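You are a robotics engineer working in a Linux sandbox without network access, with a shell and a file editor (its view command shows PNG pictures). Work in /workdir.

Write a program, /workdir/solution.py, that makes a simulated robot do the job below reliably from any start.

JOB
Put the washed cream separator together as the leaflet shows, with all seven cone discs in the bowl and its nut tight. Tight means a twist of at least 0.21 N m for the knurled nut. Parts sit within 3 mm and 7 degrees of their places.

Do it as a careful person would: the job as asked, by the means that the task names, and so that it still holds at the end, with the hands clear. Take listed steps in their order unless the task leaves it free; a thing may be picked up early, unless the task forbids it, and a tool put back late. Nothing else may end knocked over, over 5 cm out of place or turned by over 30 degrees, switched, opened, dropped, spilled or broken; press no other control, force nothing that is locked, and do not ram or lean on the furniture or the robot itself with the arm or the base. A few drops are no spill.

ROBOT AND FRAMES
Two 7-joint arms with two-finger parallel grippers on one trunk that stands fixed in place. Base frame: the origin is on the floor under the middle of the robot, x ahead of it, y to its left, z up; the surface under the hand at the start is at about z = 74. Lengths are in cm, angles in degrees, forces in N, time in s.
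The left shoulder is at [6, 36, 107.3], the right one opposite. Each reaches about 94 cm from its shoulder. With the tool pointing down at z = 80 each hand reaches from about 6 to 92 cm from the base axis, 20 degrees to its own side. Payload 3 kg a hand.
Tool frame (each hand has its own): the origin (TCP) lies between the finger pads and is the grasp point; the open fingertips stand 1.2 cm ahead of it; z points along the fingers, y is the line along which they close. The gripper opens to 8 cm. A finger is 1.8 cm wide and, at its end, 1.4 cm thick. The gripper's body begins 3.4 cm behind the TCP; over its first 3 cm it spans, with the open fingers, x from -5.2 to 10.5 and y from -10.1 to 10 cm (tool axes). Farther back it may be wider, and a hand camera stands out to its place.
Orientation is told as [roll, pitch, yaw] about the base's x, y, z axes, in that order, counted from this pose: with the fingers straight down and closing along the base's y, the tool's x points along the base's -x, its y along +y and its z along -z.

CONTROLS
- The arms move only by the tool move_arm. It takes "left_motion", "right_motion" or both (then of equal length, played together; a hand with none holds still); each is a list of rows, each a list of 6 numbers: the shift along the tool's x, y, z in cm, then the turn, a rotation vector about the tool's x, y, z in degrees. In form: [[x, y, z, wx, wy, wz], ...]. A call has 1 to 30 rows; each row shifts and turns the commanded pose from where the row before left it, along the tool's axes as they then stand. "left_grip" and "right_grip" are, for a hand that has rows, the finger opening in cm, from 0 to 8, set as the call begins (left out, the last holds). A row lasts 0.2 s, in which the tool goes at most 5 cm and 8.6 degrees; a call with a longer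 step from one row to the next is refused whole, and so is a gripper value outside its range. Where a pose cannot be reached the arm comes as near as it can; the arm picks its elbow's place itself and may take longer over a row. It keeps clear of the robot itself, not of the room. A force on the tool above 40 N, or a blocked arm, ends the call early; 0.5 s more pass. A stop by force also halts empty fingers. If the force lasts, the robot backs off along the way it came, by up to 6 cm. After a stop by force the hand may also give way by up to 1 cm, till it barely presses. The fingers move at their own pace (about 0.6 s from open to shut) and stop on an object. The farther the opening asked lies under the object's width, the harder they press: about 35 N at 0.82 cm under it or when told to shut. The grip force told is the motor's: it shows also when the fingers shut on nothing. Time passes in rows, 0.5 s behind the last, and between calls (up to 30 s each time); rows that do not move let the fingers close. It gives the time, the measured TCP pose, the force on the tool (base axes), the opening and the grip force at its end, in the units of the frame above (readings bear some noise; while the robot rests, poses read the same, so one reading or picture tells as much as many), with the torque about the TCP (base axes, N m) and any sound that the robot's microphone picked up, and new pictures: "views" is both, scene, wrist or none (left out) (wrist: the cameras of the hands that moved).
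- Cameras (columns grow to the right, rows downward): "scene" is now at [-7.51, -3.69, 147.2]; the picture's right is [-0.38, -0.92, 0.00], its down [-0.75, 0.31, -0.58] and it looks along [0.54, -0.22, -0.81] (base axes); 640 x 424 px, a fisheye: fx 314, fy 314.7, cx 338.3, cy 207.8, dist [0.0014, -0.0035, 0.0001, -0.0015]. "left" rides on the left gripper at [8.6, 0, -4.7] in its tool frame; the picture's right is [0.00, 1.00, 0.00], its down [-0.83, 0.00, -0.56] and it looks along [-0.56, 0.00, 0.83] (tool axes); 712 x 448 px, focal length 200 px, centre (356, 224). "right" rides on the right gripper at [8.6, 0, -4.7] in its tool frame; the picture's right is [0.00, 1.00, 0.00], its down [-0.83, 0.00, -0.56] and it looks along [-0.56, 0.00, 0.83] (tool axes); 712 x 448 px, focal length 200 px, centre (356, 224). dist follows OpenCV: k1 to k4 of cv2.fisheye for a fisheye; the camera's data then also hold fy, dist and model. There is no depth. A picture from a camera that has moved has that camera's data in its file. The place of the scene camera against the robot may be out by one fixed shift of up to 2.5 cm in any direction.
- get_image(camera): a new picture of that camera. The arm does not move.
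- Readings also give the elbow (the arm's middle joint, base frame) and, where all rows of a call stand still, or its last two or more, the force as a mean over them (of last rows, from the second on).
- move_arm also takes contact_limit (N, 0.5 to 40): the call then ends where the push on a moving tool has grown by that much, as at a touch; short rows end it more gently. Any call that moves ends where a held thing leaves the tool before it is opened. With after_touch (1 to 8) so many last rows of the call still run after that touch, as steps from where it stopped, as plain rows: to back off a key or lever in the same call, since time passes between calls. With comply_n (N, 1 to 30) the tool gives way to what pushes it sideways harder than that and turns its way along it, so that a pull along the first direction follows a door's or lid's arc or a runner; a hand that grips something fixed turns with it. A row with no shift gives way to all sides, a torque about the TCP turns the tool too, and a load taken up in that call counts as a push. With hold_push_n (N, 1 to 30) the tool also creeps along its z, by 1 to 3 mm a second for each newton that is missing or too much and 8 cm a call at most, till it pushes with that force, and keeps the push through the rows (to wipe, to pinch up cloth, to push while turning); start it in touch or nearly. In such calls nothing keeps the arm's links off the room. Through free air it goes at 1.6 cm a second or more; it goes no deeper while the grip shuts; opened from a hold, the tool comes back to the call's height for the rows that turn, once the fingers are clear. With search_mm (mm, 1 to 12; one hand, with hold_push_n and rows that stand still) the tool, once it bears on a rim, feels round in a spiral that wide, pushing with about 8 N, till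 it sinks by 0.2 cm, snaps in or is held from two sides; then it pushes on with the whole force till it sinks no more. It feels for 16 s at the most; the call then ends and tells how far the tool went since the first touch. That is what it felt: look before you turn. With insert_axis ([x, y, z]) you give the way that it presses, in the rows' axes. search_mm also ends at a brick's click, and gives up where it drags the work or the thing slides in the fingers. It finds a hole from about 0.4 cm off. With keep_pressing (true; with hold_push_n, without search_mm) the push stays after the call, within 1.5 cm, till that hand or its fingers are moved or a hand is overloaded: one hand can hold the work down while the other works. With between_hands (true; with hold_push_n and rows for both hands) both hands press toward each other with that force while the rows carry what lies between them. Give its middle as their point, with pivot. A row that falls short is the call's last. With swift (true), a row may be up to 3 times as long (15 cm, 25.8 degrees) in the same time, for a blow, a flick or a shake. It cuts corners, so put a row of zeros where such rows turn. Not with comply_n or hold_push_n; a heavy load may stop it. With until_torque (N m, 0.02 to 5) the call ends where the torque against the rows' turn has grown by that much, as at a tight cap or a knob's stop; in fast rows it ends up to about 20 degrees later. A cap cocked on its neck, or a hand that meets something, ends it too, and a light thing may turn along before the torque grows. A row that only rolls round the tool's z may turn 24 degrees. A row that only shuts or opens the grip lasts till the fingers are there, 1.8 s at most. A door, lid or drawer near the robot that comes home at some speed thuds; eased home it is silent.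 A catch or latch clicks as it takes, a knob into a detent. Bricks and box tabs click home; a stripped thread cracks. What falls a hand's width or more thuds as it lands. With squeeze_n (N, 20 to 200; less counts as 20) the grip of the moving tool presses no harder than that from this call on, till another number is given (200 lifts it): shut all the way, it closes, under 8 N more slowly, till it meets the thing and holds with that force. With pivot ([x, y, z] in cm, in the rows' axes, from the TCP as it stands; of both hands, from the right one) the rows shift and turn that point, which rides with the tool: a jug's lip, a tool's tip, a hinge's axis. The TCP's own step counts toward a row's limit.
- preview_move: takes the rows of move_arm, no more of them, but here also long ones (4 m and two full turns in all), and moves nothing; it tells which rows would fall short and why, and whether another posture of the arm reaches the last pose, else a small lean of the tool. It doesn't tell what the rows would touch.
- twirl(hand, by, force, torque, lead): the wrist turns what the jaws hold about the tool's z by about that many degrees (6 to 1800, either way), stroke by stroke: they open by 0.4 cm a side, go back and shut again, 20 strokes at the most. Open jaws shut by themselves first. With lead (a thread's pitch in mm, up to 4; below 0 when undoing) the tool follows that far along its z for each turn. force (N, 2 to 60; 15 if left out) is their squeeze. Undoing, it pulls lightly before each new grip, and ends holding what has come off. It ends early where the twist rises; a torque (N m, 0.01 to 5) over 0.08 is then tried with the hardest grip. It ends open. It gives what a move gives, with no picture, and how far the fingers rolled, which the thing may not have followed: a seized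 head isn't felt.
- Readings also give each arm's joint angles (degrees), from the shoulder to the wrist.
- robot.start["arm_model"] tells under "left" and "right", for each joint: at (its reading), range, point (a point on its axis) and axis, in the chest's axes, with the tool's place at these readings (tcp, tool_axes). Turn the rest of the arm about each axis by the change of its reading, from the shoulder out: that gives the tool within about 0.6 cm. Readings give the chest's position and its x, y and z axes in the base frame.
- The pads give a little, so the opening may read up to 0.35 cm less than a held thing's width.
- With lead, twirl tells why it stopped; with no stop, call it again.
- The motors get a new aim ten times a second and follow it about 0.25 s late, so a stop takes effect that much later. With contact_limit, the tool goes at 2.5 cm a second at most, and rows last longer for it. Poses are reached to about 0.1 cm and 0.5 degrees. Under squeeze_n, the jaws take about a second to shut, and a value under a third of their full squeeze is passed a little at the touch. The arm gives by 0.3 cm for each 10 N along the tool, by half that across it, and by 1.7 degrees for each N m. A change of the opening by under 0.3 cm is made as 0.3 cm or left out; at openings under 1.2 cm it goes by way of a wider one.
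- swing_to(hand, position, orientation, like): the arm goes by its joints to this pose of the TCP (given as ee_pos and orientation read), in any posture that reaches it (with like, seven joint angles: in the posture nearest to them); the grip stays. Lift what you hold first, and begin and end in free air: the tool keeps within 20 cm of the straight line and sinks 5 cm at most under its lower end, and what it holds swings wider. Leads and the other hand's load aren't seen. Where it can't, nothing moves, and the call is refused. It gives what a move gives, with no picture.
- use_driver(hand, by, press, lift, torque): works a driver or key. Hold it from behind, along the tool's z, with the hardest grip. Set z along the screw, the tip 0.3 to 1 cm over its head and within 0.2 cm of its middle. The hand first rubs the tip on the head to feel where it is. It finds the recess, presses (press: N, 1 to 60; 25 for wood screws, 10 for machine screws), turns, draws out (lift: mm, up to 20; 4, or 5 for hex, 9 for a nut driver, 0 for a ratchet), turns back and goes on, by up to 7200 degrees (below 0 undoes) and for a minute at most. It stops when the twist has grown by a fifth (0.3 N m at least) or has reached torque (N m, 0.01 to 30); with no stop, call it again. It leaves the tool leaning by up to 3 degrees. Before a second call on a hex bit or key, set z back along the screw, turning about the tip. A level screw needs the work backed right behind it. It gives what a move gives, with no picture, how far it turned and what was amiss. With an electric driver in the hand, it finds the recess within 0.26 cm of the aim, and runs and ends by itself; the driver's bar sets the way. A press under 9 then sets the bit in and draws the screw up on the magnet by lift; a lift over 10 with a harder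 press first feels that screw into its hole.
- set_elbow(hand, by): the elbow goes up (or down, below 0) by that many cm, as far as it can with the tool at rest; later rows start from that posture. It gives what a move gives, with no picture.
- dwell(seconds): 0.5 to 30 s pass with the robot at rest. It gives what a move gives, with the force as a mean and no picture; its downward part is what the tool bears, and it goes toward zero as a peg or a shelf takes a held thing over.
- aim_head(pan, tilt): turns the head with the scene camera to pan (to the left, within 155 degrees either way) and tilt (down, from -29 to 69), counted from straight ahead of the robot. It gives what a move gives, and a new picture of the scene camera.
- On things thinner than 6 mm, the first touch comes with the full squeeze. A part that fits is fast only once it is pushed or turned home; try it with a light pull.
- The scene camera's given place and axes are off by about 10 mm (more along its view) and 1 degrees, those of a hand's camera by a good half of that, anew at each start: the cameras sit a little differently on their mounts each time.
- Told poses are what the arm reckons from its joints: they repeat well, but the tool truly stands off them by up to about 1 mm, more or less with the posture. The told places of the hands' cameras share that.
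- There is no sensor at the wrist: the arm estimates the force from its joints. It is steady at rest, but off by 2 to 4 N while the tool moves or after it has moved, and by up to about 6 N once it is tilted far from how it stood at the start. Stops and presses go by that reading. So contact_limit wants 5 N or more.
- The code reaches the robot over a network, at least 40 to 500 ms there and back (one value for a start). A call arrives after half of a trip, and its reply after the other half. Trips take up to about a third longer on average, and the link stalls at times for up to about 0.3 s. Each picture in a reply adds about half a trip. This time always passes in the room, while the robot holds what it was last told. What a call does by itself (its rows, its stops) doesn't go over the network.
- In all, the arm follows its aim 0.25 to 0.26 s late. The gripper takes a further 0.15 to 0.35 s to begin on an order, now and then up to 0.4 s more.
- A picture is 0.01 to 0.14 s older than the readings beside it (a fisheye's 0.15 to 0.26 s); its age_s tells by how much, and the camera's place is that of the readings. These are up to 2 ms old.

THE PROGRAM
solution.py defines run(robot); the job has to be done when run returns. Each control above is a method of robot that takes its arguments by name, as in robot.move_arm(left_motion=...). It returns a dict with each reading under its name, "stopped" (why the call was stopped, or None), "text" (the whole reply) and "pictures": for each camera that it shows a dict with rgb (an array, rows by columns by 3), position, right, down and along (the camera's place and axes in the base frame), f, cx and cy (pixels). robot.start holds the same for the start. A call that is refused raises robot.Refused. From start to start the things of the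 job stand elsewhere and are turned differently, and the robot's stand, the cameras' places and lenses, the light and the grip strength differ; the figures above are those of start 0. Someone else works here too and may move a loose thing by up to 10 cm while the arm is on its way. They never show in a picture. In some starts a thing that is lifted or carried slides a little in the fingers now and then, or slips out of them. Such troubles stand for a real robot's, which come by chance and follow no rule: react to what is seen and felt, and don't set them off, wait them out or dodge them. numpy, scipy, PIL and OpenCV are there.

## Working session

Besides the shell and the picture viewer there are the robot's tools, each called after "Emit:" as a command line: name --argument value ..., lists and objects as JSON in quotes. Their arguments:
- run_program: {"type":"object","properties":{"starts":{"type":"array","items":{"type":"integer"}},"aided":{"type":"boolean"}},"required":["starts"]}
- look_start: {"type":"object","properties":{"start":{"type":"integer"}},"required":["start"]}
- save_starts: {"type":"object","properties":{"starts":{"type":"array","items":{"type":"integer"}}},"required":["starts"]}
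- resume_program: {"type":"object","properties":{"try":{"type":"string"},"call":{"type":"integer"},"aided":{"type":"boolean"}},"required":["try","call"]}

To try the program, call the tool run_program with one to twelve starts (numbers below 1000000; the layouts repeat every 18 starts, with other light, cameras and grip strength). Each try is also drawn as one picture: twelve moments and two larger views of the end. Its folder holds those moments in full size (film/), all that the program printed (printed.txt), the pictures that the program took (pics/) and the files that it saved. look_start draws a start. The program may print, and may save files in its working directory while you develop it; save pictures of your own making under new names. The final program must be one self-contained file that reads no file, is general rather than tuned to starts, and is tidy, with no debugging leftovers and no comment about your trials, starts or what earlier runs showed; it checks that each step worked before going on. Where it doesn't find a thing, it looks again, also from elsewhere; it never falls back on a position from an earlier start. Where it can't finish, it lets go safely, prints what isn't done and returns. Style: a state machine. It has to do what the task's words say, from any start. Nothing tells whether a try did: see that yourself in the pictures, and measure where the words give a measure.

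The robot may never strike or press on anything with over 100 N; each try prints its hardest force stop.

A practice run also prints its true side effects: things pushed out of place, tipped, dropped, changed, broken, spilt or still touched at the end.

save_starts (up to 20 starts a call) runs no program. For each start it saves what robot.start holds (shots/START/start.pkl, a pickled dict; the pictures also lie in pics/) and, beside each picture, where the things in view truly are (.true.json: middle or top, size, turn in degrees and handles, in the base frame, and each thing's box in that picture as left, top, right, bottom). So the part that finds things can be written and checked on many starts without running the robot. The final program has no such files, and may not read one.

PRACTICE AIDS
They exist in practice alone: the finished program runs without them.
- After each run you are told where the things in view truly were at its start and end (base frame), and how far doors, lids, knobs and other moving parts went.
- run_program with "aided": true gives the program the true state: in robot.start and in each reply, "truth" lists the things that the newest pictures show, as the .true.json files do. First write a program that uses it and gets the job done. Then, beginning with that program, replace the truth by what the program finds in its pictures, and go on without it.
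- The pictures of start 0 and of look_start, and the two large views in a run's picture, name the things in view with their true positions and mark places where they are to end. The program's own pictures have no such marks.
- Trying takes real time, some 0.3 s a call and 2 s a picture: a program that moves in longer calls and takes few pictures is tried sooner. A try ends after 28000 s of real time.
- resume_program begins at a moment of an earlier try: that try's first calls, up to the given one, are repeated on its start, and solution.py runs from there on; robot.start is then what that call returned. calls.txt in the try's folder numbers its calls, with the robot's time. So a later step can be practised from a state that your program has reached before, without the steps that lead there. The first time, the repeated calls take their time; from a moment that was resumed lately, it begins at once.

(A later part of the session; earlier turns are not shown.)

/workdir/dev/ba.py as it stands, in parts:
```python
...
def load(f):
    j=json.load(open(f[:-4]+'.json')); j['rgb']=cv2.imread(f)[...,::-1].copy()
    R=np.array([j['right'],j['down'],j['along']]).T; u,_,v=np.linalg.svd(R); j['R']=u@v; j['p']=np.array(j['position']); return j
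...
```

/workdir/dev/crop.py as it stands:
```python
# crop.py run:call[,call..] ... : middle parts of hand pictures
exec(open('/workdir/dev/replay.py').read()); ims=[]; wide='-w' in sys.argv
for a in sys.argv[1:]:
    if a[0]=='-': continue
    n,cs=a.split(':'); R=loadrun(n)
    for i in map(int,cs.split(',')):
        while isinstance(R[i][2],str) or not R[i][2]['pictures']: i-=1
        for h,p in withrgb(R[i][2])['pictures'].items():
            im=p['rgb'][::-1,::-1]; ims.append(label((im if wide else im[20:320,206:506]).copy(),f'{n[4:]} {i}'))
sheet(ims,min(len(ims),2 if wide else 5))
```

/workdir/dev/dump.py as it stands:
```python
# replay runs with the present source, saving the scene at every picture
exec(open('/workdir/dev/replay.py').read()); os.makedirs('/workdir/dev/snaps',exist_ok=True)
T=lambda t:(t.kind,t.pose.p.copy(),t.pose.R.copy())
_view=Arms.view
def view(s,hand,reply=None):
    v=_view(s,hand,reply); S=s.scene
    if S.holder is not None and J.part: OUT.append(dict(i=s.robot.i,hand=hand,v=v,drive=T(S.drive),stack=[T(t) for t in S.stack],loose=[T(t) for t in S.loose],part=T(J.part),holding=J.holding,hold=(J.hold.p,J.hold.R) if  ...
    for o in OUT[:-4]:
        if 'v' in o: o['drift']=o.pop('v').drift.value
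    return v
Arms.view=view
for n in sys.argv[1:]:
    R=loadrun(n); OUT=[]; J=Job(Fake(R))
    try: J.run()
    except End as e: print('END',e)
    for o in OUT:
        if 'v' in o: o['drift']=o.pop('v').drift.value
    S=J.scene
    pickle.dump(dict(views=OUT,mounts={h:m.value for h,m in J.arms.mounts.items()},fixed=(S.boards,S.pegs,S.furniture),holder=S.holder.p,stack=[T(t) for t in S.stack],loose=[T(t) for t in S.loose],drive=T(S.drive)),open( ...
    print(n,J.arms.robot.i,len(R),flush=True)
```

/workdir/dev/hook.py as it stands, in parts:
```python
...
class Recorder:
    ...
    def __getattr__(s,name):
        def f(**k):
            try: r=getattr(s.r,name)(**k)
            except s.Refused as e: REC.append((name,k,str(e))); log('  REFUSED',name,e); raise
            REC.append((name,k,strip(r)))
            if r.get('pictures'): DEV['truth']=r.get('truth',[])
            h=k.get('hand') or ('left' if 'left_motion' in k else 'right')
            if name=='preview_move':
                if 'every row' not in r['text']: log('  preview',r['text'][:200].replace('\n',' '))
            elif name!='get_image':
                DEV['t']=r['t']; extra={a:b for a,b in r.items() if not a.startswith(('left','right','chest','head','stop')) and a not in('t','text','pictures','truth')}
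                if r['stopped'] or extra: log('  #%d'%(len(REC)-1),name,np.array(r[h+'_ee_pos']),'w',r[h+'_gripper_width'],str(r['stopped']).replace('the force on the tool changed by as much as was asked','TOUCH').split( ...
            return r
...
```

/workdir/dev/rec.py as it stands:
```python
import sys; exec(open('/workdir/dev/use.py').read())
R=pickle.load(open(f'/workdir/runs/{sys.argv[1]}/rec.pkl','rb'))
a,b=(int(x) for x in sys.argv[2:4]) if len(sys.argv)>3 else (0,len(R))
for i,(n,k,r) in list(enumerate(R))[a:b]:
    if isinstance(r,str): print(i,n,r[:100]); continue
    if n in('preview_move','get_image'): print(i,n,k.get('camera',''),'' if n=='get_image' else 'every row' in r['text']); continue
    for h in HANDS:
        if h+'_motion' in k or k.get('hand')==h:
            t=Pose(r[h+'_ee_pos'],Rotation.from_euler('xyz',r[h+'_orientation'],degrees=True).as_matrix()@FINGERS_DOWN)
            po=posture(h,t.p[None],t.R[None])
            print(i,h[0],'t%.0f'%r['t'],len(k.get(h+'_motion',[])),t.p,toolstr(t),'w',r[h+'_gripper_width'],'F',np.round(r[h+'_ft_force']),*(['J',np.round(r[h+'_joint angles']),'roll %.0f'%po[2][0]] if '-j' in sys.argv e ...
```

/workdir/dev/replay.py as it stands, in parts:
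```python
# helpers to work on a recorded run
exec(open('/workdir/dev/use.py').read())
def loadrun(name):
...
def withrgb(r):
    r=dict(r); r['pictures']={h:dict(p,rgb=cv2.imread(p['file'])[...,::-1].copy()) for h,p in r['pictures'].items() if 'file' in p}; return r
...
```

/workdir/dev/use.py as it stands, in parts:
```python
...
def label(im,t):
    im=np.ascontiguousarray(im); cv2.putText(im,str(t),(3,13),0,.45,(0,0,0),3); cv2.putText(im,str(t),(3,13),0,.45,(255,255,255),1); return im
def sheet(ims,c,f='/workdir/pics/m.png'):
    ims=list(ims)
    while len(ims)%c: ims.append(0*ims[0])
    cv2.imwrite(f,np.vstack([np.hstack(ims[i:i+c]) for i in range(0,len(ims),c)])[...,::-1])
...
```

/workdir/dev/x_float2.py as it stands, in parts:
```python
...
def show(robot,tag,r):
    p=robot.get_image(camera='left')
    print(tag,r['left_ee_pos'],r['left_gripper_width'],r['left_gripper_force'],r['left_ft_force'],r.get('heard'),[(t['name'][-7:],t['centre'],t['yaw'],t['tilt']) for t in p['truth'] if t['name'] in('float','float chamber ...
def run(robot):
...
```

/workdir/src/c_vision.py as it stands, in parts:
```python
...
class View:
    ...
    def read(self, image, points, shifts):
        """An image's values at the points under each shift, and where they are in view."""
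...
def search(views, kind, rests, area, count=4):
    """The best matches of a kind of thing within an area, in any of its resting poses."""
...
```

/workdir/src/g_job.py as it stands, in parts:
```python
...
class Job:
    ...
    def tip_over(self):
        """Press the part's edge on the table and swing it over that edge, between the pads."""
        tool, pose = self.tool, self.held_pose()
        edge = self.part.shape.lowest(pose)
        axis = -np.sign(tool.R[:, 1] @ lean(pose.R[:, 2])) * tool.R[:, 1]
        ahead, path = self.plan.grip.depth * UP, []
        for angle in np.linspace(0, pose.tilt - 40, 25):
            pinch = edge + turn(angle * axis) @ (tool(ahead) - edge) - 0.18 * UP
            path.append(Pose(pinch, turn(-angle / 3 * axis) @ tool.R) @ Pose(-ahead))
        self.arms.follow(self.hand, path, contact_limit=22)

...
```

```bash
cd /workdir && export OMP_NUM_THREADS=1; cat dev/odd.py; python3 dev/odd.py '038_*' | cut -c1-180 | head -120
```

```text
# print only the unusual lines of the logs
import sys,re,glob,numpy as np
for f in sorted(sum((glob.glob(f'/workdir/runs/{a}/log.txt') for a in sys.argv[1:]),[])):
    print('==',f.split('/')[-2]); step=None; touches=0
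    def out(l):
        global step
        if step: print(re.sub(r' t \d+ real \d+','',step)); step=None
        if l: print(l)
    for l in open(f):
        l=re.sub(r' +',' ',l.rstrip()).replace('stopped in row','row').replace('move_arm ','').replace('[ ','[').replace(' ]',']')[:170]
        V=[np.array(x.split(),float) for x in re.findall(r'\[([-\d. ]+)\]',l)]
        if l.startswith('STEP'):
            step=l; touches=0; kind=l.split()[2]
            if 'try 1' not in l or 'ASIDE' in l or float(re.search(r'cost ([\d.]+)',l)[1])>12: out('')
        elif 'refit' in l:
            s=float(re.search(r'score ([\d.]+)',l)[1])
            if s<.38 or abs(V[0]).max()>.3 or abs(V[1]).max()>3 or (len(V)>2 and abs(V[2]).max()>.25): out(l)
        elif 'TOUCH' in l:
            touches+=1
            if 5>touches>2: out(l)
        elif 'twirl' in l:
            if 'None' not in l: print(l.replace('the twist at the wrist rose to the torque asked for','TIGHT'))
        elif 'foot' in l:
            if kind not in('ring','disc','neck','nut') and abs(float(l.split()[1]))>.22: out(l)
        elif not l.startswith(('survey',' preview')): out(l)
== 038_start102
STEP 11 nut try 1 #186 right across [63.52 -30.12 74.04] -30/0 23/0 cost 1.43
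 !! grasp -> choose #193 w 4.16
STEP 11 nut try 2 #194 right across [63.55 -30.11 74.04] -30/8 23/8 cost 1.57
 #195 refit nut score 0.00 d [0.5 0.7 0.] rot [0. 0. 0.]
 !! approach -> find #196 w 4.16
 #213 anyhow nut 3 at [54.8 -30.38 74.6] -> [54.8 -30.34 74.6] tilt 0 score 0.68
 !! find -> judge #214 w 7.96
 !! judge -> choose #214 w 7.96
STEP 11 nut try 3 #215 right across [54.8 -30.34 74.] 22/8 23/8 cost 2.00
 #235 twirl [60.93 -16.97 89.7] w 4.22 TIGHT {'fingers rolled': 518.0, 'strokes': 5}
 twist 0.25 [(0.16, -10.2), (0.22, -15.2), (0.03, -20.0), (-0.09, -20.7)]
STEP 12 milk try 1 #253 right channel [76.11 -31.31 74.05] -80/0 -45/0 cost 4.27
 #259 refit_held milk score 0.32 d [0.08 -0.08 -0.09] rot [0. -0.8 0.4]
 #262 refit_held milk score 0.34 d [-0.02 0.02 0.01] rot [-0.1 0. -0.1]
STEP 13 cream try 1 #269 right channel [51.6 -43.52 74.04] -54/8 45/8 cost 3.86
 #275 refit_held cream score 0.32 d [0.61 -0.14 -2.18] rot [-0.1 -20.9 0.2]
 #278 refit_held cream score 0.27 d [0.02 0.08 -0.03] rot [0.5 -0. -0.5]
 #280 [55.88 -22.15 90.77] w 1.79 row 4 (right hand): TOUCH
 #281 [55.82 -22.14 90.58] w 1.79 row 5 (right hand): TOUCH
== 038_start103
STEP 0 milk try 1 #32 right wall [58.03 -28.93 74.04] 126/0 -45/0 cost 8.50 ASIDE [63.01 -35.05 74.]
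STEP 0 base try 2 #44 right across [68.97 -6.28 74.02] 22/0 23/0 cost 0.23
 #219 twirl [50.98 -17.01 89.62] w 4.23 TIGHT {'fingers rolled': 533.0, 'strokes': 5}
STEP 11 nut try 1 #198 left across [39.04 -9.64 73.99] -60/0 -52/0 cost 3.06
 twist 0.38 [(0.03, -11.3), (0.19, -15.7), (0.42, -19.9), (0.04, -20.7)]
STEP 12 milk try 1 #237 right channel [63.01 -35.05 74.] 90/0 -45/0 cost 3.40
 #243 refit_held milk score 0.35 d [-0.11 0.01 -0.03] rot [0. -0.2 -0.2]
 #246 refit_held milk score 0.33 d [-0.05 -0.04 0.07] rot [-0.1 0.7 0.1]
STEP 17 stopper try 1 #315 right across [59.17 12.7 75.05] 45/0 23/0 cost 0.85
 #329 refit_held stopper score 0.50 d [0.23 0.01 -0.38] rot [-0.3 0.7 0.]
== 038_start104
STEP 0 milk try 1 #32 right wall [65.76 -24.76 73.97] 14/0 -38/0 cost 6.19 ASIDE [66. -29.98 73.93]
STEP 0 cream try 2 #44 right wall [43.32 -24.5 73.96] -43/16 90/16 cost 15.76 ASIDE [42. -26.01 73.95]
STEP 0 base try 3 #57 left across [77.93 28.1 74.11] -8/1 -45/0 cost 0.79
 #92 [55.94 -11.93 88.74] w 1.55 row 8 (left hand): TOUCH
 #114 [55.92 -12.02 87.47] w 1.55 row 5 (left hand): TOUCH
STEP 1 ring try 1 #119 left inside [63.98 10.7 75.92] -127/0 -45/0 cost 3.13
 #120 refit ring score 0.76 d [-0.35 -0.01 -0.] rot [0. 0. 0.]
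 #274 twirl [56. -11.99 89.64] w 4.10 TIGHT {'fingers rolled': 493.0, 'strokes': 5}
STEP 11 nut try 1 #253 left across [36.21 -1.34 74.03] -30/8 -7/8 cost 3.03
 twist 0.49 [(0.23, 9.1), (0.47, 4.4), (0.63, -0.2), (-0.04, -1.3)]
STEP 12 milk try 1 #288 right channel [66. -29.98 73.93] 135/0 -45/0 cost 3.00
 #295 refit_held milk score 0.35 d [-0.07 0.06 0.] rot [-0.1 0.1 0.]
 #298 refit_held milk score 0.33 d [-0.05 0. -0.03] rot [0.2 -0.1 0.4]
STEP 13 cream try 1 #305 right channel [42. -26.01 73.95] -45/16 45/16 cost 5.92
 #311 refit_held cream score 0.30 d [0.03 -0.02 -0.] rot [0.1 -0.1 -0.2]
== 038_start105
 #215 twirl [50.98 -16.93 89.73] w 4.11 TIGHT {'fingers rolled': 497.0, 'strokes': 5}
STEP 11 nut try 1 #195 right across [68.34 -14.49 73.99] -15/0 22/0 cost 0.06
 twist 0.43 [(-0.2, 17.8), (0.02, 13.0), (0.23, 8.5), (-0.2, 8.0)]
STEP 12 milk try 1 #227 right channel [57.94 -40.11 74.1] 15/0 -45/0 cost 6.63
 #233 refit_held milk score 0.37 d [-0.09 -0.03 0.02] rot [0. 0.2 0.2]
 #236 refit_held milk score 0.26 d [0.02 -0.04 -0.01] rot [0. -0.1 -0.2]
STEP 14 chamber try 1 #260 right wall [40.26 -62.33 74.07] -15/8 15/8 cost 2.49
 #266 refit_held chamber score 0.00 d [-0.04 0.05 0.02] rot [0.3 -0.5 0.2]
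 !! carry -> lost #267 w 0.00
 !! lost -> find #269 w 1.30
 #286 anyhow chamber 3 at [50.99 -17.03 90.32] -> [50.79 -16.93 86.68] tilt 0 score 0.13
 #296 anyhow chamber 3 at [40.1 2.39 77.25] -> [42.3 4.46 76.57] tilt 0 score 0.13
 #306 anyhow chamber 3 at [31.88 -18.46 77.19] -> [30.82 -15.14 82.07] tilt 60 score 0.12
 #321 anyhow chamber 3 at [50.99 -17.03 90.32] -> [50.97 -17.17 87.61] tilt 0 score 0.18
 #330 anyhow chamber 3 at [48.11 -66.6 75.72] -> [48.08 -66.25 75.86] tilt 0 score 0.72
 !! find -> judge #331 w 8.00
 !! judge -> choose #331 w 8.00
STEP 14 chamber try 2 #332 right wall [48.08 -66.25 74.15] 30/0 15/0 cost 1.09
STEP 17 stopper try 1 #377 right across [58.86 14.16 75.01] 45/0 22/0 cost 1.14
 #391 refit_held stopper score 0.49 d [0.15 0.01 -0.36] rot [0. 3.3 -0.]
== 038_start106
STEP 0 milk try 1 #32 right channel [57.19 -20.8 74.06] 86/8 -0/8 cost 7.02 ASIDE [66.01 -25.11 74.01]
 #33 refit milk score 0.02 d [-0.69 0.47 0.] rot [0. -0. 0.5]
 !! approach -> find #34 w 3.64
 #51 anyhow milk 3 at [54.65 -26.71 76.85] -> [54.7 -26.68 76.88] tilt 0 score 0.56
 !! find -> judge #52 w 7.97
 !! judge -> choose #52 w 7.97
STEP 0 base try 2 #54 left across [73.38 13.17 74.11] -15/6 -37/0 cost 0.07
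 #230 twirl [55.99 -7.1 89.8] w 4.07 TIGHT {'fingers rolled': 493.0, 'strokes': 5}
STEP 11 nut try 1 #209 left across [72.79 9.34 73.99] -23/0 -37/0 cost 0.00
 twist 0.38 [(0.48, -2.6), (0.27, -7.6), (0.21, -12.4), (0.11, -12.9)]
STEP 12 milk try 1 #248 right wall [54.7 -26.68 74.03] -47/0 -45/0 cost 8.14 ASIDE [60.01 -25.12 74.]
STEP 12 milk try 2 #260 right channel [60.01 -25.12 74.] 90/0 -45/0 cost 3.75
 #266 refit_held milk score 0.37 d [-0.13 0.07 -0.03] rot [0.1 -0.1 -0.4]
 #269 refit_held milk score 0.36 d [-0.09 -0.04 -0.03] rot [0.4 -0. 0.1]
STEP 17 stopper try 1 #342 left across [63.19 22.13 75.05] -15/0 -37/0 cost 0.06
 #343 refit stopper score 0.60 d [0.33 0.22 0.] rot [-0. 0. -0.]
== 038_start107
STEP 0 cream try 1 #33 left wall [43.18 -20.7 73.98] -3/0 -30/0 cost 12.74 ASIDE [42. -22.99 73.99]
STEP 0 base try 2 #45 left across [73.82 15.1 74.04] -15/0 -38/0 cost 0.07
 #217 twirl [55.97 -7.01 89.83] w 4.10 TIGHT {'fingers rolled': 507.0, 'strokes': 5}
STEP 11 nut try 1 #197 right across [73.88 -4.54 74.02] 30/0 30/0 cost 1.36
 twist 0.39 [(-0.13, 20.1), (0.19, 16.3), (0.43, 11.4), (0.04, 10.9)]
STEP 12 milk try 1 #230 right channel [69.96 -17.23 74.04] 45/0 -45/0 cost 2.45
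 #236 refit_held milk score 0.35 d [0.01 0.03 0.09] rot [0. 0.4 -0.2]
 #239 refit_held milk score 0.32 d [0.06 -0.07 0.02] rot [0.1 0. 0.3]
STEP 15 float try 1 #278 right across [45.01 2.32 74.01] 98/16 30/16 cost 6.70
 #292 refit_seated float score 0.74 d [-0.31 -0.05 0.37] rot [1.2 -1.4 -0.]
STEP 16 vat try 1 #304 right wall [66.83 -49.41 74.09] -7/0 22/0 cost 0.01
 #310 refit_held vat score 0.53 d [0.42 0.01 0.15] rot [0.1 -0.7 0.1]
STEP 17 stopper try 1 #322 left across [64.03 22.44 75.04] -15/0 -38/0 cost 0.03
 #336 refit_held stopper score 0.47 d [0.54 -0. -0.37] rot [0.2 5. -0.]
 #338 refit vat score 0.36 d [-0.15 -0.19 0.01] rot [-0. 0. -0.]
 #342 refit vat score 0.17 d [0.59 -0.76 0.] rot [-0. -0. -0.]
 #342 refit_held stopper score 0.37 d [-0.05 0. -0.] rot [0. -0.8 -0.]
 #344 refit vat score 0.21 d [0.65 -0.57 0.] rot [-0. -0. 0.]
 #344 refit_held stopper score 0.41 d [-0.34 -0.02 -0.75] rot [-0.1 3. 0.]
 foot 0.41 xy [0.28 -0.42]
 #348 refit_seated stopper score 0.34 d [0. -0.07 1.15] rot [0.9 0.2 0.]
 #351 refit_seated stopper score 0.15 d [-0.06 0.01 1.13] rot [-0.1 -0.7 0.]
 #354 refit_seated stopper score 0.10 d [-0.03 -0.01 0.97] rot [0.1 -0.5 0.]
 !! check -> find #355 w 8.00
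 #373 anyhow stopper 3 at [56.01 -7.05 95.99] -> [56.43 -7.52 96.44] tilt 0 score 0.46
 !! find -> judge #374 w 8.00
 !! judge -> choose #374 w 8.00
STEP 17 stopper try 2 #376 left across [56.43 -7.52 92.64] -38/0 -38/0 cost 0.00
 #382 refit vat score 0.10 d [0.69 0.66 -0.] rot [0. 0. -0.]
 #385 refit vat score 0.14 d [0.31 -0.06 0.] rot [0. 0. -0.]
 #387 refit vat score 0.06 d [-0.3 -0.33 -0.] rot [0. 0. 0.]
 #390 refit vat score 0.15 d [0.18 -0.28 0.] rot [0. -0. 0.]
 #390 refit_held stopper score 0.37 d [0.04 -0.03 -0.] rot [0.1 0. -0.]
== 038_start108
```

```bash
cd /workdir && export OMP_NUM_THREADS=1; sed -n '/STEP 15/,$p' runs/038_start107/log.txt | sed 's/  */ /g' | cut -c1-130; python3 dev/odd.py '038_start10[89]' '038_start11*' | cut -c1-150 | grep -v "refit_held \(milk\|cream\) score 0.[23]"; python3 dev/crop.py 038_start107:292,295,336,338,342,344,351,354,382,400
```

```text
STEP 15 float try 1 #278 t 664 real 1808 right across [45.01 2.32 74.01] 98/16 30/16 cost 6.70 
 #279 refit float score 0.66 d [-0.05 0.1 -0. ] rot [0. 0. 0.] 
 #284 refit_held float score 0.55 d [0.02 0.02 0.02] rot [0.3 0.2 0.1] 
 #287 refit_held float score 0.62 d [-0.02 0.03 -0.01] rot [-0.6 0. -0.2] 
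 foot 0.14 xy [-0.01 0.06]
 #292 refit_seated float score 0.74 d [-0.31 -0.05 0.37] rot [ 1.2 -1.4 -0. ] 
 #295 refit_seated float score 0.69 d [-0.25 0.04 0.19] rot [ 1.9 -1.8 0. ] 
 #298 refit_seated float score 0.67 d [-0.15 0.02 0.05] rot [ 1.2 -2.7 0. ] 
STEP 16 vat try 1 #304 t 708 real 1867 right wall [ 66.83 -49.41 74.09] -7/0 22/0 cost 0.01 
 #305 refit vat score 0.66 d [-0.02 -0.01 -0.05] rot [-0.1 0.1 -0.5] 
 #310 refit_held vat score 0.53 d [0.42 0.01 0.15] rot [ 0.1 -0.7 0.1] 
 #312 move_arm [ 59.02 -13.09 96.71] w 0.18 stopped in row 10 (right hand): TOUCH 
 foot -0.08 xy [0.02 0.05]
 #315 refit_seated vat score 0.62 d [ 0.07 0.01 -0.01] rot [-0.1 -0.1 -0. ] 
STEP 17 stopper try 1 #322 t 745 real 1921 left across [64.03 22.44 75.04] -15/0 -38/0 cost 0.03 
 #323 refit stopper score 0.61 d [0.06 0.04 0. ] rot [ 0. 0. -0.] 
 #328 refit vat score 0.59 d [ 0.01 -0.04 -0.02] rot [ 0. 0. -0.] 
 #328 refit_held stopper score 0.63 d [ 0.04 0.12 -0.02] rot [ 0.2 -0.4 0. ] 
 #331 refit vat score 0.61 d [ 0.01 -0.02 -0.03] rot [0. 0. 0.] 
 #331 refit_held stopper score 0.47 d [-0.04 0.01 -0.02] rot [-0. -0.7 0. ] 
 #333 move_arm [ 56.12 -7.07 100.3 ] w 1.69 stopped in row 10 (left hand): TOUCH 
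 #334 refit vat score 0.59 d [-0. 0.01 -0. ] rot [0. 0.1 0. ] 
 #334 refit_held stopper score 0.49 d [-0.08 -0.04 -0.04] rot [-0. 0.1 0. ] 
 #336 refit vat score 0.62 d [-0. 0.01 -0. ] rot [0. 0.1 0. ] 
 #336 refit_held stopper score 0.47 d [ 0.54 -0. -0.37] rot [ 0.2 5. -0. ] 
 #338 refit vat score 0.36 d [-0.15 -0.19 0.01] rot [-0. 0. -0.] 
 #338 refit_held stopper score 0.44 d [0.04 0.02 0.02] rot [ 0.5 -0.5 -0. ] 
 #341 move_arm [56.23 -7.56 99.67] w 1.70 stopped in row 10 (left hand): TOUCH 
 #342 refit vat score 0.17 d [ 0.59 -0.76 0. ] rot [-0. -0. -0.] 
 #342 refit_held stopper score 0.37 d [-0.05 0. -0. ] rot [ 0. -0.8 -0. ] 
 #344 refit vat score 0.21 d [ 0.65 -0.57 0. ] rot [-0. -0. 0.] 
 #344 refit_held stopper score 0.41 d [-0.34 -0.02 -0.75] rot [-0.1 3. 0. ] 
 foot 0.41 xy [ 0.28 -0.42]
 #348 refit_seated stopper score 0.34 d [ 0. -0.07 1.15] rot [0.9 0.2 0. ] 
 #351 refit_seated stopper score 0.15 d [-0.06 0.01 1.13] rot [-0.1 -0.7 0. ] 
 #354 refit_seated stopper score 0.10 d [-0.03 -0.01 0.97] rot [ 0.1 -0.5 0. ] 
 !! check -> find #355 w 8.00
 #373 anyhow stopper 3 at [56.01 -7.05 95.99] -> [56.43 -7.52 96.44] tilt 0 score 0.46 
 !! find -> judge #374 w 8.00
 !! judge -> choose #374 w 8.00
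STEP 17 stopper try 2 #376 t 842 real 2118 left across [56.43 -7.52 92.64] -38/0 -38/0 cost 0.00 
 #377 refit stopper score 0.64 d [ 0.02 -0.12 0. ] rot [0. 0. 0.] 
 #382 refit vat score 0.10 d [ 0.69 0.66 -0. ] rot [ 0. 0. -0.] 
 #382 refit_held stopper score 0.42 d [ 0.06 0.05 -0.02] rot [ 0. 0.6 -0. ] 
 #385 refit vat score 0.14 d [ 0.31 -0.06 0. ] rot [ 0. 0. -0.] 
 #385 refit_held stopper score 0.38 d [ 0.01 0.01 -0.01] rot [ 0. -0.1 -0. ] 
 #387 refit vat score 0.06 d [-0.3 -0.33 -0. ] rot [0. 0. 0.] 
 #387 refit_held stopper score 0.38 d [-0.02 -0. -0.02] rot [-0. -0.2 0. ] 
 #390 refit vat score 0.15 d [ 0.18 -0.28 0. ] rot [ 0. -0. 0.] 
 #390 refit_held stopper score 0.37 d [ 0.04 -0.03 -0. ] rot [ 0.1 0. -0. ] 
 #392 move_arm [56.06 -7.09 99.49] w 1.66 stopped in row 14 (left hand): TOUCH 
 #393 refit vat score 0.38 d [ 0.11 -0.25 0.01] rot [-0. 0. 0.] 
 #393 refit_held stopper score 0.45 d [ 0.02 0.01 -0. ] rot [-0.1 -0.1 0. ] 
 #394 move_arm [56.09 -7.15 99.17] w 1.67 stopped in row 21 (left hand): TOUCH 
 #395 refit vat score 0.59 d [-0.1 0.25 -0.03] rot [-0. 0. 0.] 
 #395 refit_held stopper score 0.42 d [-0.01 0.02 -0.05] rot [0. 1.4 0. ] 
 foot 0.04 xy [ 0.01 -0.05]
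 #398 refit_seated stopper score 0.62 d [ 0.08 -0.07 0.05] rot [ 1. 1.3 -0. ] 
== 038_start108
STEP 11 nut try 1 #201 left across [54.3 -6.83 73.96] 30/0 -37/0 cost 1.13
 #206 [54.37 -6.76 87.62] w 0.00 row 6 (left hand): the held thing left the tool
 #207 refit_held nut score 0.00 d [-0.01 -0.02 -0.] rot [0. -0. -0.]
 !! carry -> lost #208 w 0.00
 !! lost -> find #210 w 4.18
 #228 anyhow nut 3 at [54.72 -6.73 74.59] -> [54.72 -6.73 74.59] tilt 0 score 0.69
 !! find -> judge #229 w 4.18
 !! judge -> choose #229 w 4.18
STEP 11 nut try 2 #231 left across [54.72 -6.73 73.99] -38/0 -37/0 cost 1.53
 #252 twirl [65.99 -7.03 89.73] w 4.22 TIGHT {'fingers rolled': 487.0, 'strokes': 5}
 twist 0.32 [(0.38, -10.8), (0.33, -15.8), (0.26, -20.3), (0.14, -20.6)]
STEP 12 milk try 1 #270 right channel [78.37 -27.38 74.02] 29/0 -45/0 cost 1.11
 #276 refit_held milk score 0.17 d [-0.05 -0.08 0.02] rot [-0. 0.2 0.6]
STEP 13 cream try 1 #286 right channel [57.87 -26.2 73.96] 76/8 45/8 cost 2.89
 #291 [57.29 -28.34 93.57] w 0.00 row 9 (right hand): the held thing left the tool {'heard': 'thud'}
 #292 refit_held cream score 0.00 d [0.01 -0.01 0.03] rot [-0. 0.2 0.4]
 !! carry -> lost #293 w 0.00
 !! lost -> find #295 w 3.20
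 #312 anyhow cream 3 at [58.46 -23.24 76.19] -> [58.44 -23.24 76.17] tilt 0 score 0.69
 !! find -> judge #313 w 7.99
 !! judge -> choose #313 w 7.99
STEP 13 cream try 2 #314 right channel [58.43 -23.24 73.96] 95/0 45/0 cost 1.98
STEP 14 chamber try 1 #331 right wall [62.63 -48.41 74.01] 39/0 23/0 cost 0.33
 #336 [67.01 -24.27 93.94] w 0.00 row 17 (right hand): the held thing left the tool {'heard': 'thud'}
 #337 refit_held chamber score 0.00 d [-0.02 -0.02 0.02] rot [0.2 -0.5 0.]
 !! carry -> lost #338 w 0.00
 !! lost -> find #340 w 1.29
 #357 anyhow chamber 3 at [61.67 -23.78 75.73] -> [61.66 -23.79 75.73] tilt 0 score 0.68
 !! find -> judge #358 w 7.99
 !! judge -> choose #358 w 7.99
STEP 14 chamber try 2 #359 right wall [61.66 -23.79 74.01] 60/0 23/0 cost 0.39
STEP 17 stopper try 1 #405 left across [74.07 20.12 75.08] -30/8 -37/8 cost 1.81
 !! inspect -> inspect #439 w 3.16
== 038_start109
STEP 11 nut try 1 #185 left across [48. 38.75 74.01] 68/16 -38/16 cost 4.86
 #191 refit_held nut score 0.33 d [0.07 -0.01 0.01] rot [0. 0.2 0.]
 #205 twirl [55.96 -2.01 89.69] w 4.22 TIGHT {'fingers rolled': 539.0, 'strokes': 6}
 twist 0.41 [(0.35, -70.8), (0.29, -75.7), (0.09, -80.5), (-0.09, -81.1)]
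STEP 12 milk try 1 #224 right channel [64.49 -18.94 74.02] 41/0 -45/0 cost 4.04
STEP 13 cream try 1 #240 right channel [49.7 -18.78 73.98] 57/8 45/8 cost 3.69
== 038_start110
STEP 0 nut try 1 #32 right across [83.91 -4.74 74.01] -165/23 75/23 cost 15.77 ASIDE [48.01 -16.05 73.96]
 !! grasp -> choose #39 w 4.20
STEP 0 base try 2 #40 right across [54.58 -5.69 74.] 30/0 30/0 cost 0.27
STEP 1 ring try 1 #59 left inside [78.56 19.23 75.9] -23/0 -30/0 cost 3.20
 !! approach -> find #61 w 1.33
 #80 anyhow nut 3 at [85.8 4.85 74.6] -> [85.64 4.7 74.62] tilt 0 score 0.71
 !! find -> judge #81 w 8.00
 !! judge -> choose #81 w 8.00
STEP 1 ring try 2 #82 left inside [78.53 19.16 75.89] -113/8 -90/8 cost 5.44
STEP 11 nut try 1 #214 left across [85.64 4.7 74.02] -29/23 -82/23 cost 20.67
 #235 twirl [65.98 -1.96 89.74] w 4.22 TIGHT {'fingers rolled': 512.0, 'strokes': 5}
 twist 0.37 [(0.37, -3.1), (0.43, -7.6), (0.23, -12.6), (-0.1, -13.1)]
STEP 12 milk try 1 #253 right wall [77.74 -23.52 74.01] 7/0 67/0 cost 4.28 ASIDE [52. -12.05 73.96]
STEP 12 milk try 2 #266 left channel [52. -12.05 73.96] -45/0 -45/0 cost 0.52
STEP 13 cream try 1 #283 right channel [61.39 -23.82 73.97] 40/8 45/8 cost 1.89
STEP 15 float try 1 #314 right across [47.77 9.82 74.03] 45/0 30/0 cost 0.53
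 foot 0.24 xy [0.06 0.04]
== 038_start111
STEP 0 nut try 1 #33 left across [42.72 -1.84 73.98] -165/23 -45/23 cost 16.47 ASIDE [34.98 3.97 74.]
 #39 refit_held nut score 0.33 d [-0.09 0.02 0.29] rot [0. -0.1 0.]
STEP 0 base try 2 #45 left across [65.53 2.74 74.03] -30/0 -38/0 cost 0.07
 #238 twirl [51.03 -1.94 89.66] w 4.10 TIGHT {'fingers rolled': 481.0, 'strokes': 5}
STEP 11 nut try 1 #217 left across [34.98 3.97 74.] -45/8 -38/8 cost 2.93
 twist 0.46 [(0.44, 28.2), (0.44, 23.8), (0.55, 19.0), (0.05, 18.1)]
STEP 12 milk try 1 #251 right channel [60.9 -12.7 74.02] 107/0 -45/0 cost 6.78
STEP 16 vat try 1 #318 right wall [59.35 -36.08 74.06] 53/0 30/0 cost 0.37
 #324 refit_held vat score 0.52 d [-0.37 -0.11 0.08] rot [0.1 -0.1 0.]
```

View /workdir/pics/m.png

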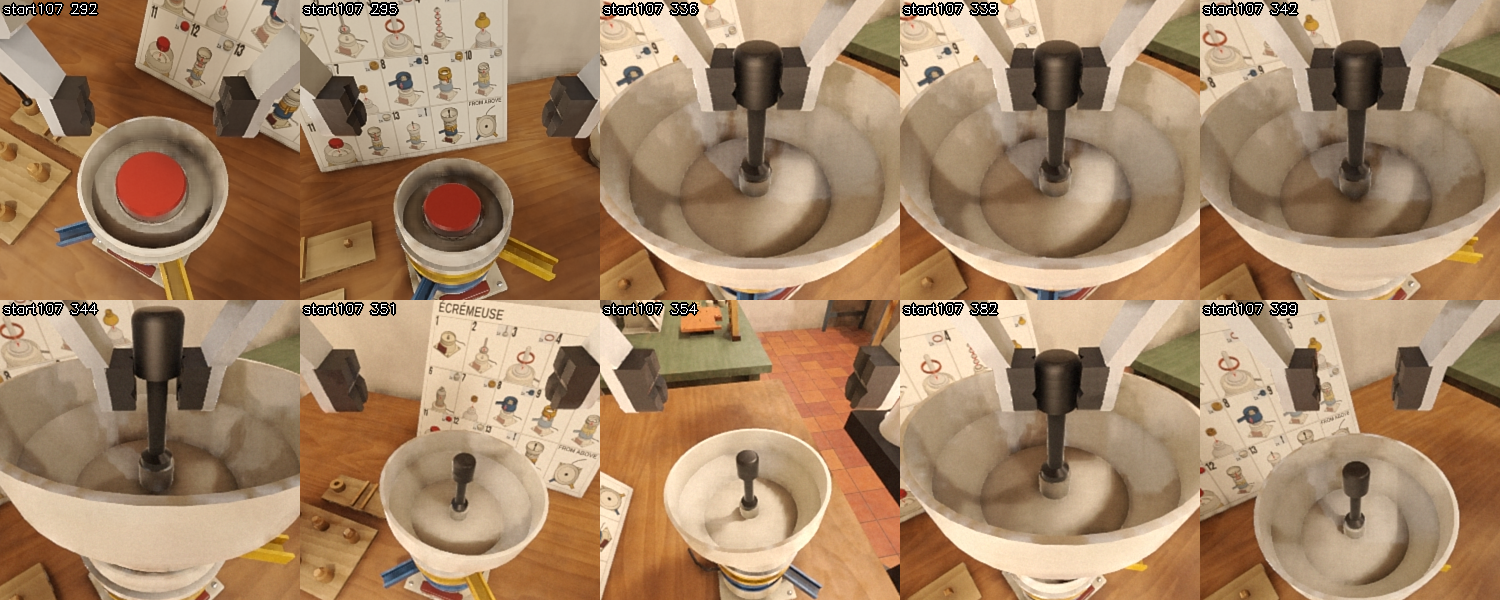

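```bash
cd /workdir && export OMP_NUM_THREADS=1; python3 dev/rec.py 038_start107 324 349 | cut -c1-110;  python3 dev/rec.py 038_start107 391 398 | cut -c1-110; python3 - <<'E'
exec(open('/workdir/dev/use.py').read())
import re
for f in sorted(glob.glob('runs/03[58]_*/rec.pkl')):
    R=pickle.load(open(f,'rb')); L=open(f[:-7]+'log.txt').read()
    for i,(n,k,r) in enumerate(R):
        if k.get('contact_limit')==31:
            h='left' if 'left_motion' in k else 'right'
            m=re.search(r'#%d refit_held (.*)'%(i+1),L)
            print(f[5:18],i,R[i-2][2][h+'_ee_pos'][2],'->',r[h+'_ee_pos'][2],'F',r[h+'_ft_force'][2],'grip',r[h+'_gripper_force'],(r['stopped'] or '')[:18],re.sub(' +',' ',m[1][8:]))
E
python3 - <<'E'
exec(open('/workdir/dev/replay.py').read())
R=loadrun('038_start107'); ims=[]
for i in (331,334,336,338,342,344,393,395):
    p=list(withrgb(R[i][2])['pictures'].values())[0]; im=p['rgb'][::-1,::-1][30:250,303:423]
    ims.append(label(cv2.resize(im,None,fx=3,fy=3,interpolation=cv2.INTER_CUBIC),i))
sheet(ims,4)
E
```

```text
324 l t752 10 [64.04 22.47 85.02] -15/0 w 4.04 F [4. 1. 2.] {'contact_limit': 7.0} 
325 l t754 6 [64.16 22.55 82.05] -15/0 w 4.04 F [ 2. -1.  1.] {'contact_limit': 7.0} 
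326 l t755 1 [64.16 22.55 82.05] -15/0 w 1.69 F [ 2. -1.  1.] {'squeeze_n': 200, 'left_grip': 0.0} 
327 l t760 23 [ 56.11  -7.01 105.96] -37/0 w 1.69 F [ 2.  0. -0.]  
328 get_image left 
329 l t762 1 [ 56.19  -7.14 105.95] -38/0 w 1.69 F [2. 0. 0.]  
330 l t764 9 [ 56.21  -7.2  101.83] -38/0 w 1.69 F [ 1. -1.  3.] {'contact_limit': 7.0} 
331 get_image left 
332 l t766 2 [ 56.17  -7.15 101.21] -37/1 w 1.69 F [1. 2. 2.] {'contact_limit': 7.0} 
333 l t769 17 [ 56.12  -7.07 100.3 ] -38/1 w 1.69 F [2. 1. 0.] {'contact_limit': 6} , as far along as the tool
334 get_image left 
335 l t775 25 [56.19 -7.13 98.95] -38/0 w 1.7 F [ 0.  1. 22.] {'contact_limit': 31} 
336 get_image left 
337 l t777 1 [56.11 -7.07 99.25] -38/1 w 1.7 F [ 2.  1. -0.]  
338 get_image left 
339 l t779 1 [ 56.11  -7.12 100.77] -38/1 w 1.7 F [ 2.  0. -0.]  
340 l t780 1 [ 56.24  -7.43 100.78] -37/3 w 1.7 F [ 1. -1. -1.] {'contact_limit': 7.0} 
341 l t782 16 [56.23 -7.56 99.67] -37/3 w 1.7 F [ 2. -2.  1.] {'contact_limit': 6} , as far along as the tool 
342 get_image left 
343 l t789 25 [56.36 -7.6  98.43] -37/4 w 1.76 F [ 4. -5. 23.] {'contact_limit': 31} 
344 get_image left 
345 l t791 5 [56.37 -7.58 98.43] -37/4 w 1.76 F [ 3. -7. 23.]  
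346 l t793 1 [56.37 -7.58 98.43] -37/4 w 3.16 F [ 2. -1.  2.] {'left_grip': 3.2} 
347 l t794 4 [ 56.17  -7.29 103.13] -37/4 w 3.16 F [2. 1. 2.] {'left_grip': 3.2} 
348 get_image left 
391 l t865 2 [ 56.03  -7.12 101.13] -38/0 w 1.66 F [ 3.  0. -1.] {'contact_limit': 7.0} 
392 l t868 16 [56.06 -7.09 99.49] -38/0 w 1.66 F [3. 0. 1.] {'contact_limit': 6} , as far along as the tool go
393 get_image left 
394 l t874 25 [56.09 -7.15 99.17] -38/1 w 1.67 F [ 3. -0. -1.] {'contact_limit': 31} , as far along as the too
395 get_image left 
396 l t875 1 [56.   -7.14 99.17] -37/1 w 3.17 F [ 3. -0. -1.] {'left_grip': 3.2} 
397 l t877 4 [ 56.03  -7.12 105.1 ] -37/1 w 3.17 F [ 5. -0. -1.] {'left_grip': 3.2} 
035_start100/ 375 100.31 -> 99.11 F 28.5 grip 45.4  score 0.52 d [ 0.05 -0.02 -0.01] rot [-0. 0.7 0. ] 
035_start101/ 347 100.32 -> 99.11 F 18.9 grip 27.8  score 0.48 d [ 0.09 -0.01 0. ] rot [0.1 1. 0. ] 
035_start92/r 335 100.28 -> 99.7 F 30.6 grip 29.1  score 0.46 d [-0.25 -0.08 -0.52] rot [-0.4 -5.9 -0. ] 
035_start92/r 343 99.51 -> 98.63 F -1.1 grip 28.8 stopped in row 25  score 0.58 d [0.05 0. 0. ] rot [0.2 0.6 0. ] 
035_start93/r 373 100.29 -> 99.02 F 28.3 grip 28.8  score 0.48 d [ 0.04 -0.03 -0.02] rot [ 0.1 1.5 -0. ] 
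035_start94/r 353 100.12 -> 99.19 F 21.2 grip 38.5  score 0.41 d [ 0.09 -0.01 -0.01] rot [ 0.2 0.6 -0. ] 
035_start95/r 358 99.83 -> 98.72 F 22.8 grip 22.3  score 0.52 d [ 0.24 -0. -0.49] rot [ 0.4 5.3 -0. ] 
035_start96/r 349 100.37 -> 99.15 F 20.1 grip 23.3  score 0.50 d [ 0.17 0. -0.04] rot [-0. 3.9 0. ] 
035_start97/r 347 100.04 -> 99.17 F 29.4 grip 43.5  score 0.46 d [ 0.06 0.04 -0. ] rot [ 0.1 1. -0. ] 
035_start98/r 351 100.25 -> 99.07 F 21.4 grip 38.8  score 0.52 d [ 0.05 0.01 -0.02] rot [ 0.1 0.6 -0. ] 
035_start99/r 520 100.23 -> 99.11 F 19.2 grip 41.4  score 0.46 d [-0.01 -0. -0.02] rot [ 0.1 0.4 -0. ] 
038_start102/ 358 100.24 -> 99.07 F 19.9 grip 26.0  score 0.50 d [ 0.09 0.01 -0.01] rot [-0.1 1.2 0. ] 
038_start103/ 328 100.32 -> 98.85 F 20.8 grip 27.6  score 0.50 d [ 0.23 0.01 -0.38] rot [-0.3 0.7 0. ] 
038_start104/ 386 100.41 -> 99.23 F 23.0 grip 37.8  score 0.50 d [ 0.13 -0.01 -0. ] rot [-0. 1.1 0. ] 
038_start105/ 390 100.13 -> 98.65 F 28.9 grip 31.8  score 0.49 d [ 0.15 0.01 -0.36] rot [ 0. 3.3 -0. ] 
038_start106/ 355 100.46 -> 99.27 F 24.6 grip 37.8  score 0.54 d [ 0.13 -0.02 -0. ] rot [ 0.1 1.2 -0. ] 
038_start107/ 335 100.3 -> 98.95 F 22.3 grip 25.3  score 0.47 d [ 0.54 -0. -0.37] rot [ 0.2 5. -0. ] 
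038_start107/ 343 99.67 -> 98.43 F 23.3 grip 24.4  score 0.41 d [-0.34 -0.02 -0.75] rot [-0.1 3. 0. ] 
038_start107/ 394 99.49 -> 99.17 F -0.9 grip 24.5 stopped in row 21  score 0.42 d [-0.01 0.02 -0.05] rot [0. 1.4 0. ] 
038_start108/ 418 100.41 -> 99.2 F 19.4 grip 34.7  score 0.53 d [ 0.02 -0.04 -0.02] rot [ 0.1 -0.2 -0. ] 
038_start109/ 328 100.36 -> 99.12 F 24.5 grip 22.3  score 0.47 d [ 0.01 0.02 -0.03] rot [-0.1 0.9 0. ] 
038_start110/ 365 100.4 -> 99.2 F 22.1 grip 27.7  score 0.57 d [ 0.07 0. -0.02] rot [-0.1 1.4 0. ] 
038_start111/ 349 100.4 -> 99.21 F 28.0 grip 41.7  score 0.52 d [ 0.11 0. -0.01] rot [ 0.1 1.5 -0. ] 
```

View /workdir/pics/m.png

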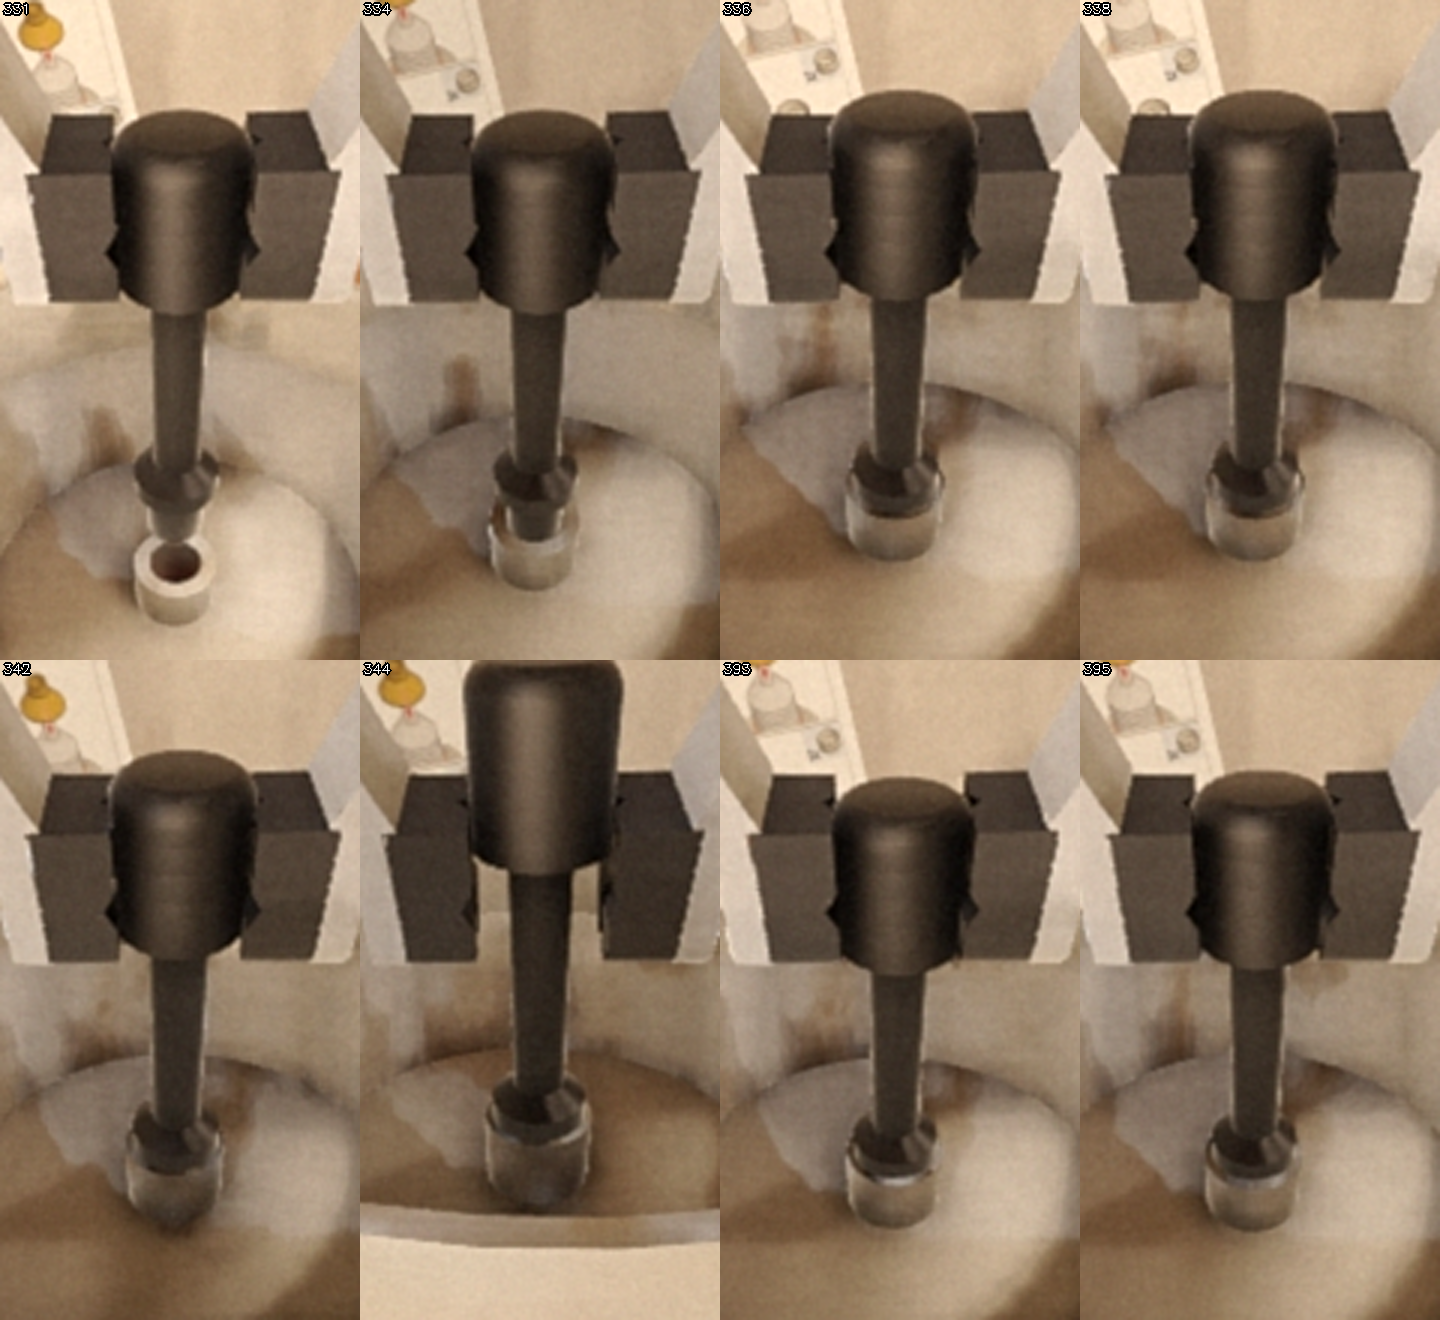

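```bash
cd /workdir && export OMP_NUM_THREADS=1; (timeout 560 python3 dev/dump.py 038_start107 038_start105 038_start103 038_start108 > /tmp/a.log 2>&1 &  timeout 560 python3 dev/dump.py 035_start92 035_start95 035_start96 038_start102 > /tmp/b.log 2>&1; wait); cat /tmp/a.log /tmp/b.log; sed -n '/STEP 17/,$p' runs/038_start108/log.txt | sed 's/  */ /g' | cut -c1-130; python3 dev/rec.py 038_start108 418 445 | cut -c1-100
```

```text
The separator is put together, and its nut is tight.
038_start107 403 404
The separator is put together, and its nut is tight.
038_start105 400 401
The separator is put together, and its nut is tight.
038_start103 338 339
The separator is put together, and its nut is tight.
038_start108 443 444
The separator is put together, and its nut is tight.
035_start92 352 353
The separator is put together, and its nut is tight.
035_start95 367 368
The separator is put together, and its nut is tight.
035_start96 355 356
The separator is put together, and its nut is tight.
038_start102 367 368
STEP 17 stopper try 1 #405 t 934 real 2119 left across [74.07 20.12 75.08] -30/8 -37/8 cost 1.81 
 #406 refit stopper score 0.59 d [-0.05 0.03 0. ] rot [ 0. 0. -0.] 
 #411 refit vat score 0.59 d [-0.03 0.01 0.02] rot [-0. 0. 0.] 
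 #411 refit_held stopper score 0.54 d [-0.16 0.06 -0.02] rot [ 0.1 -1. -0. ] 
 #414 refit vat score 0.57 d [-0.01 0.01 0.02] rot [-0. 0.1 0. ] 
 #414 refit_held stopper score 0.47 d [ 0.03 0.01 -0.02] rot [ 0.1 0.3 -0. ] 
 #416 move_arm [ 65.87 -6.87 100.41] w 1.67 stopped in row 9 (left hand): TOUCH 
 #417 refit vat score 0.55 d [-0.02 0. 0.02] rot [-0. 0.1 0.1] 
 #417 refit_held stopper score 0.52 d [ 0.02 -0.02 -0.02] rot [-0. 0. 0.] 
 #419 refit vat score 0.56 d [ 0.18 -0.29 0.01] rot [-0. 0. 0.] 
 #419 refit_held stopper score 0.53 d [ 0.02 -0.04 -0.02] rot [ 0.1 -0.2 -0. ] 
 foot 0.10 xy [ 0.08 -0.1 ]
 #423 refit_seated stopper score 0.64 d [-0.04 0.03 0.04] rot [-0.6 -0.6 -0. ] 
 !! inspect -> inspect #439 w 3.16
418 l t967 25 [65.97 -7.05 99.2 ] -37/8 w 1.67 F [-2.  0. 19.] {'contact_limit': 31} 
419 get_image left 
420 l t970 5 [65.94 -7.02 99.21] -37/8 w 1.67 F [ 2. -4. 18.]  
421 l t972 1 [65.95 -6.99 99.2 ] -37/8 w 3.16 F [-1.  1. -0.] {'left_grip': 3.2} 
422 l t973 4 [ 65.86  -6.83 103.9 ] -37/7 w 3.16 F [ 0.  0. -0.] {'left_grip': 3.2} 
423 get_image left 
424 get_image left 
425 preview_move  True
426 l t979 11 [ 62.46  -6.71 104.98] 20/10 w 7.99 F [ 1. -1.  0.] {'left_grip': 8.0} 
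427 get_image left 
428 preview_move  True
429 l t986 19 [ 64.86  -3.91 105.07] -100/10 w 7.99 F [-2.  1.  1.] {'left_grip': 8.0} 
430 get_image left 
431 l t994 17 [ 31.92  40.9  107.75] 0/0 w 7.99 F [-1.  0. -1.]  
432 preview_move  True
433 r t998 14 [ 58.26 -17.07  92.84] 53/29 w 3.16 F [ 1.  0. -1.] {'right_grip': 3.2} 
434 r t1001 12 [ 60.04 -14.8   87.67] 52/29 w 3.16 F [ 0. -2.  1.] {'contact_limit': 7.0} 
435 r t1002 1 [ 60.07 -14.72  87.67] 52/29 w 1.87 F [ 0. -1.  1.] {'right_grip': 1.9} 
436 r t1008 25 [ 59.12 -14.01  87.58] 45/29 w 1.87 F [ 2. -1.  2.] {'contact_limit': 8} 
437 r t1010 1 [ 59.12 -14.01  87.58] 45/29 w 3.16 F [ 2. -1.  2.] {'right_grip': 3.2} 
438 r t1011 3 [ 57.03 -16.08  92.84] 45/29 w 3.16 F [-0.  0.  1.]  
439 get_image right 
440 preview_move  True
441 r t1017 16 [ 64.06  -6.4  105.38] -20/0 w 7.96 F [-0. -1.  2.] {'right_grip': 8.0} 
442 get_image right 
443 r t1022 15 [ 31.93 -45.95 107.86] 0/0 w 7.96 F [ 1.  0. -1.]  
```

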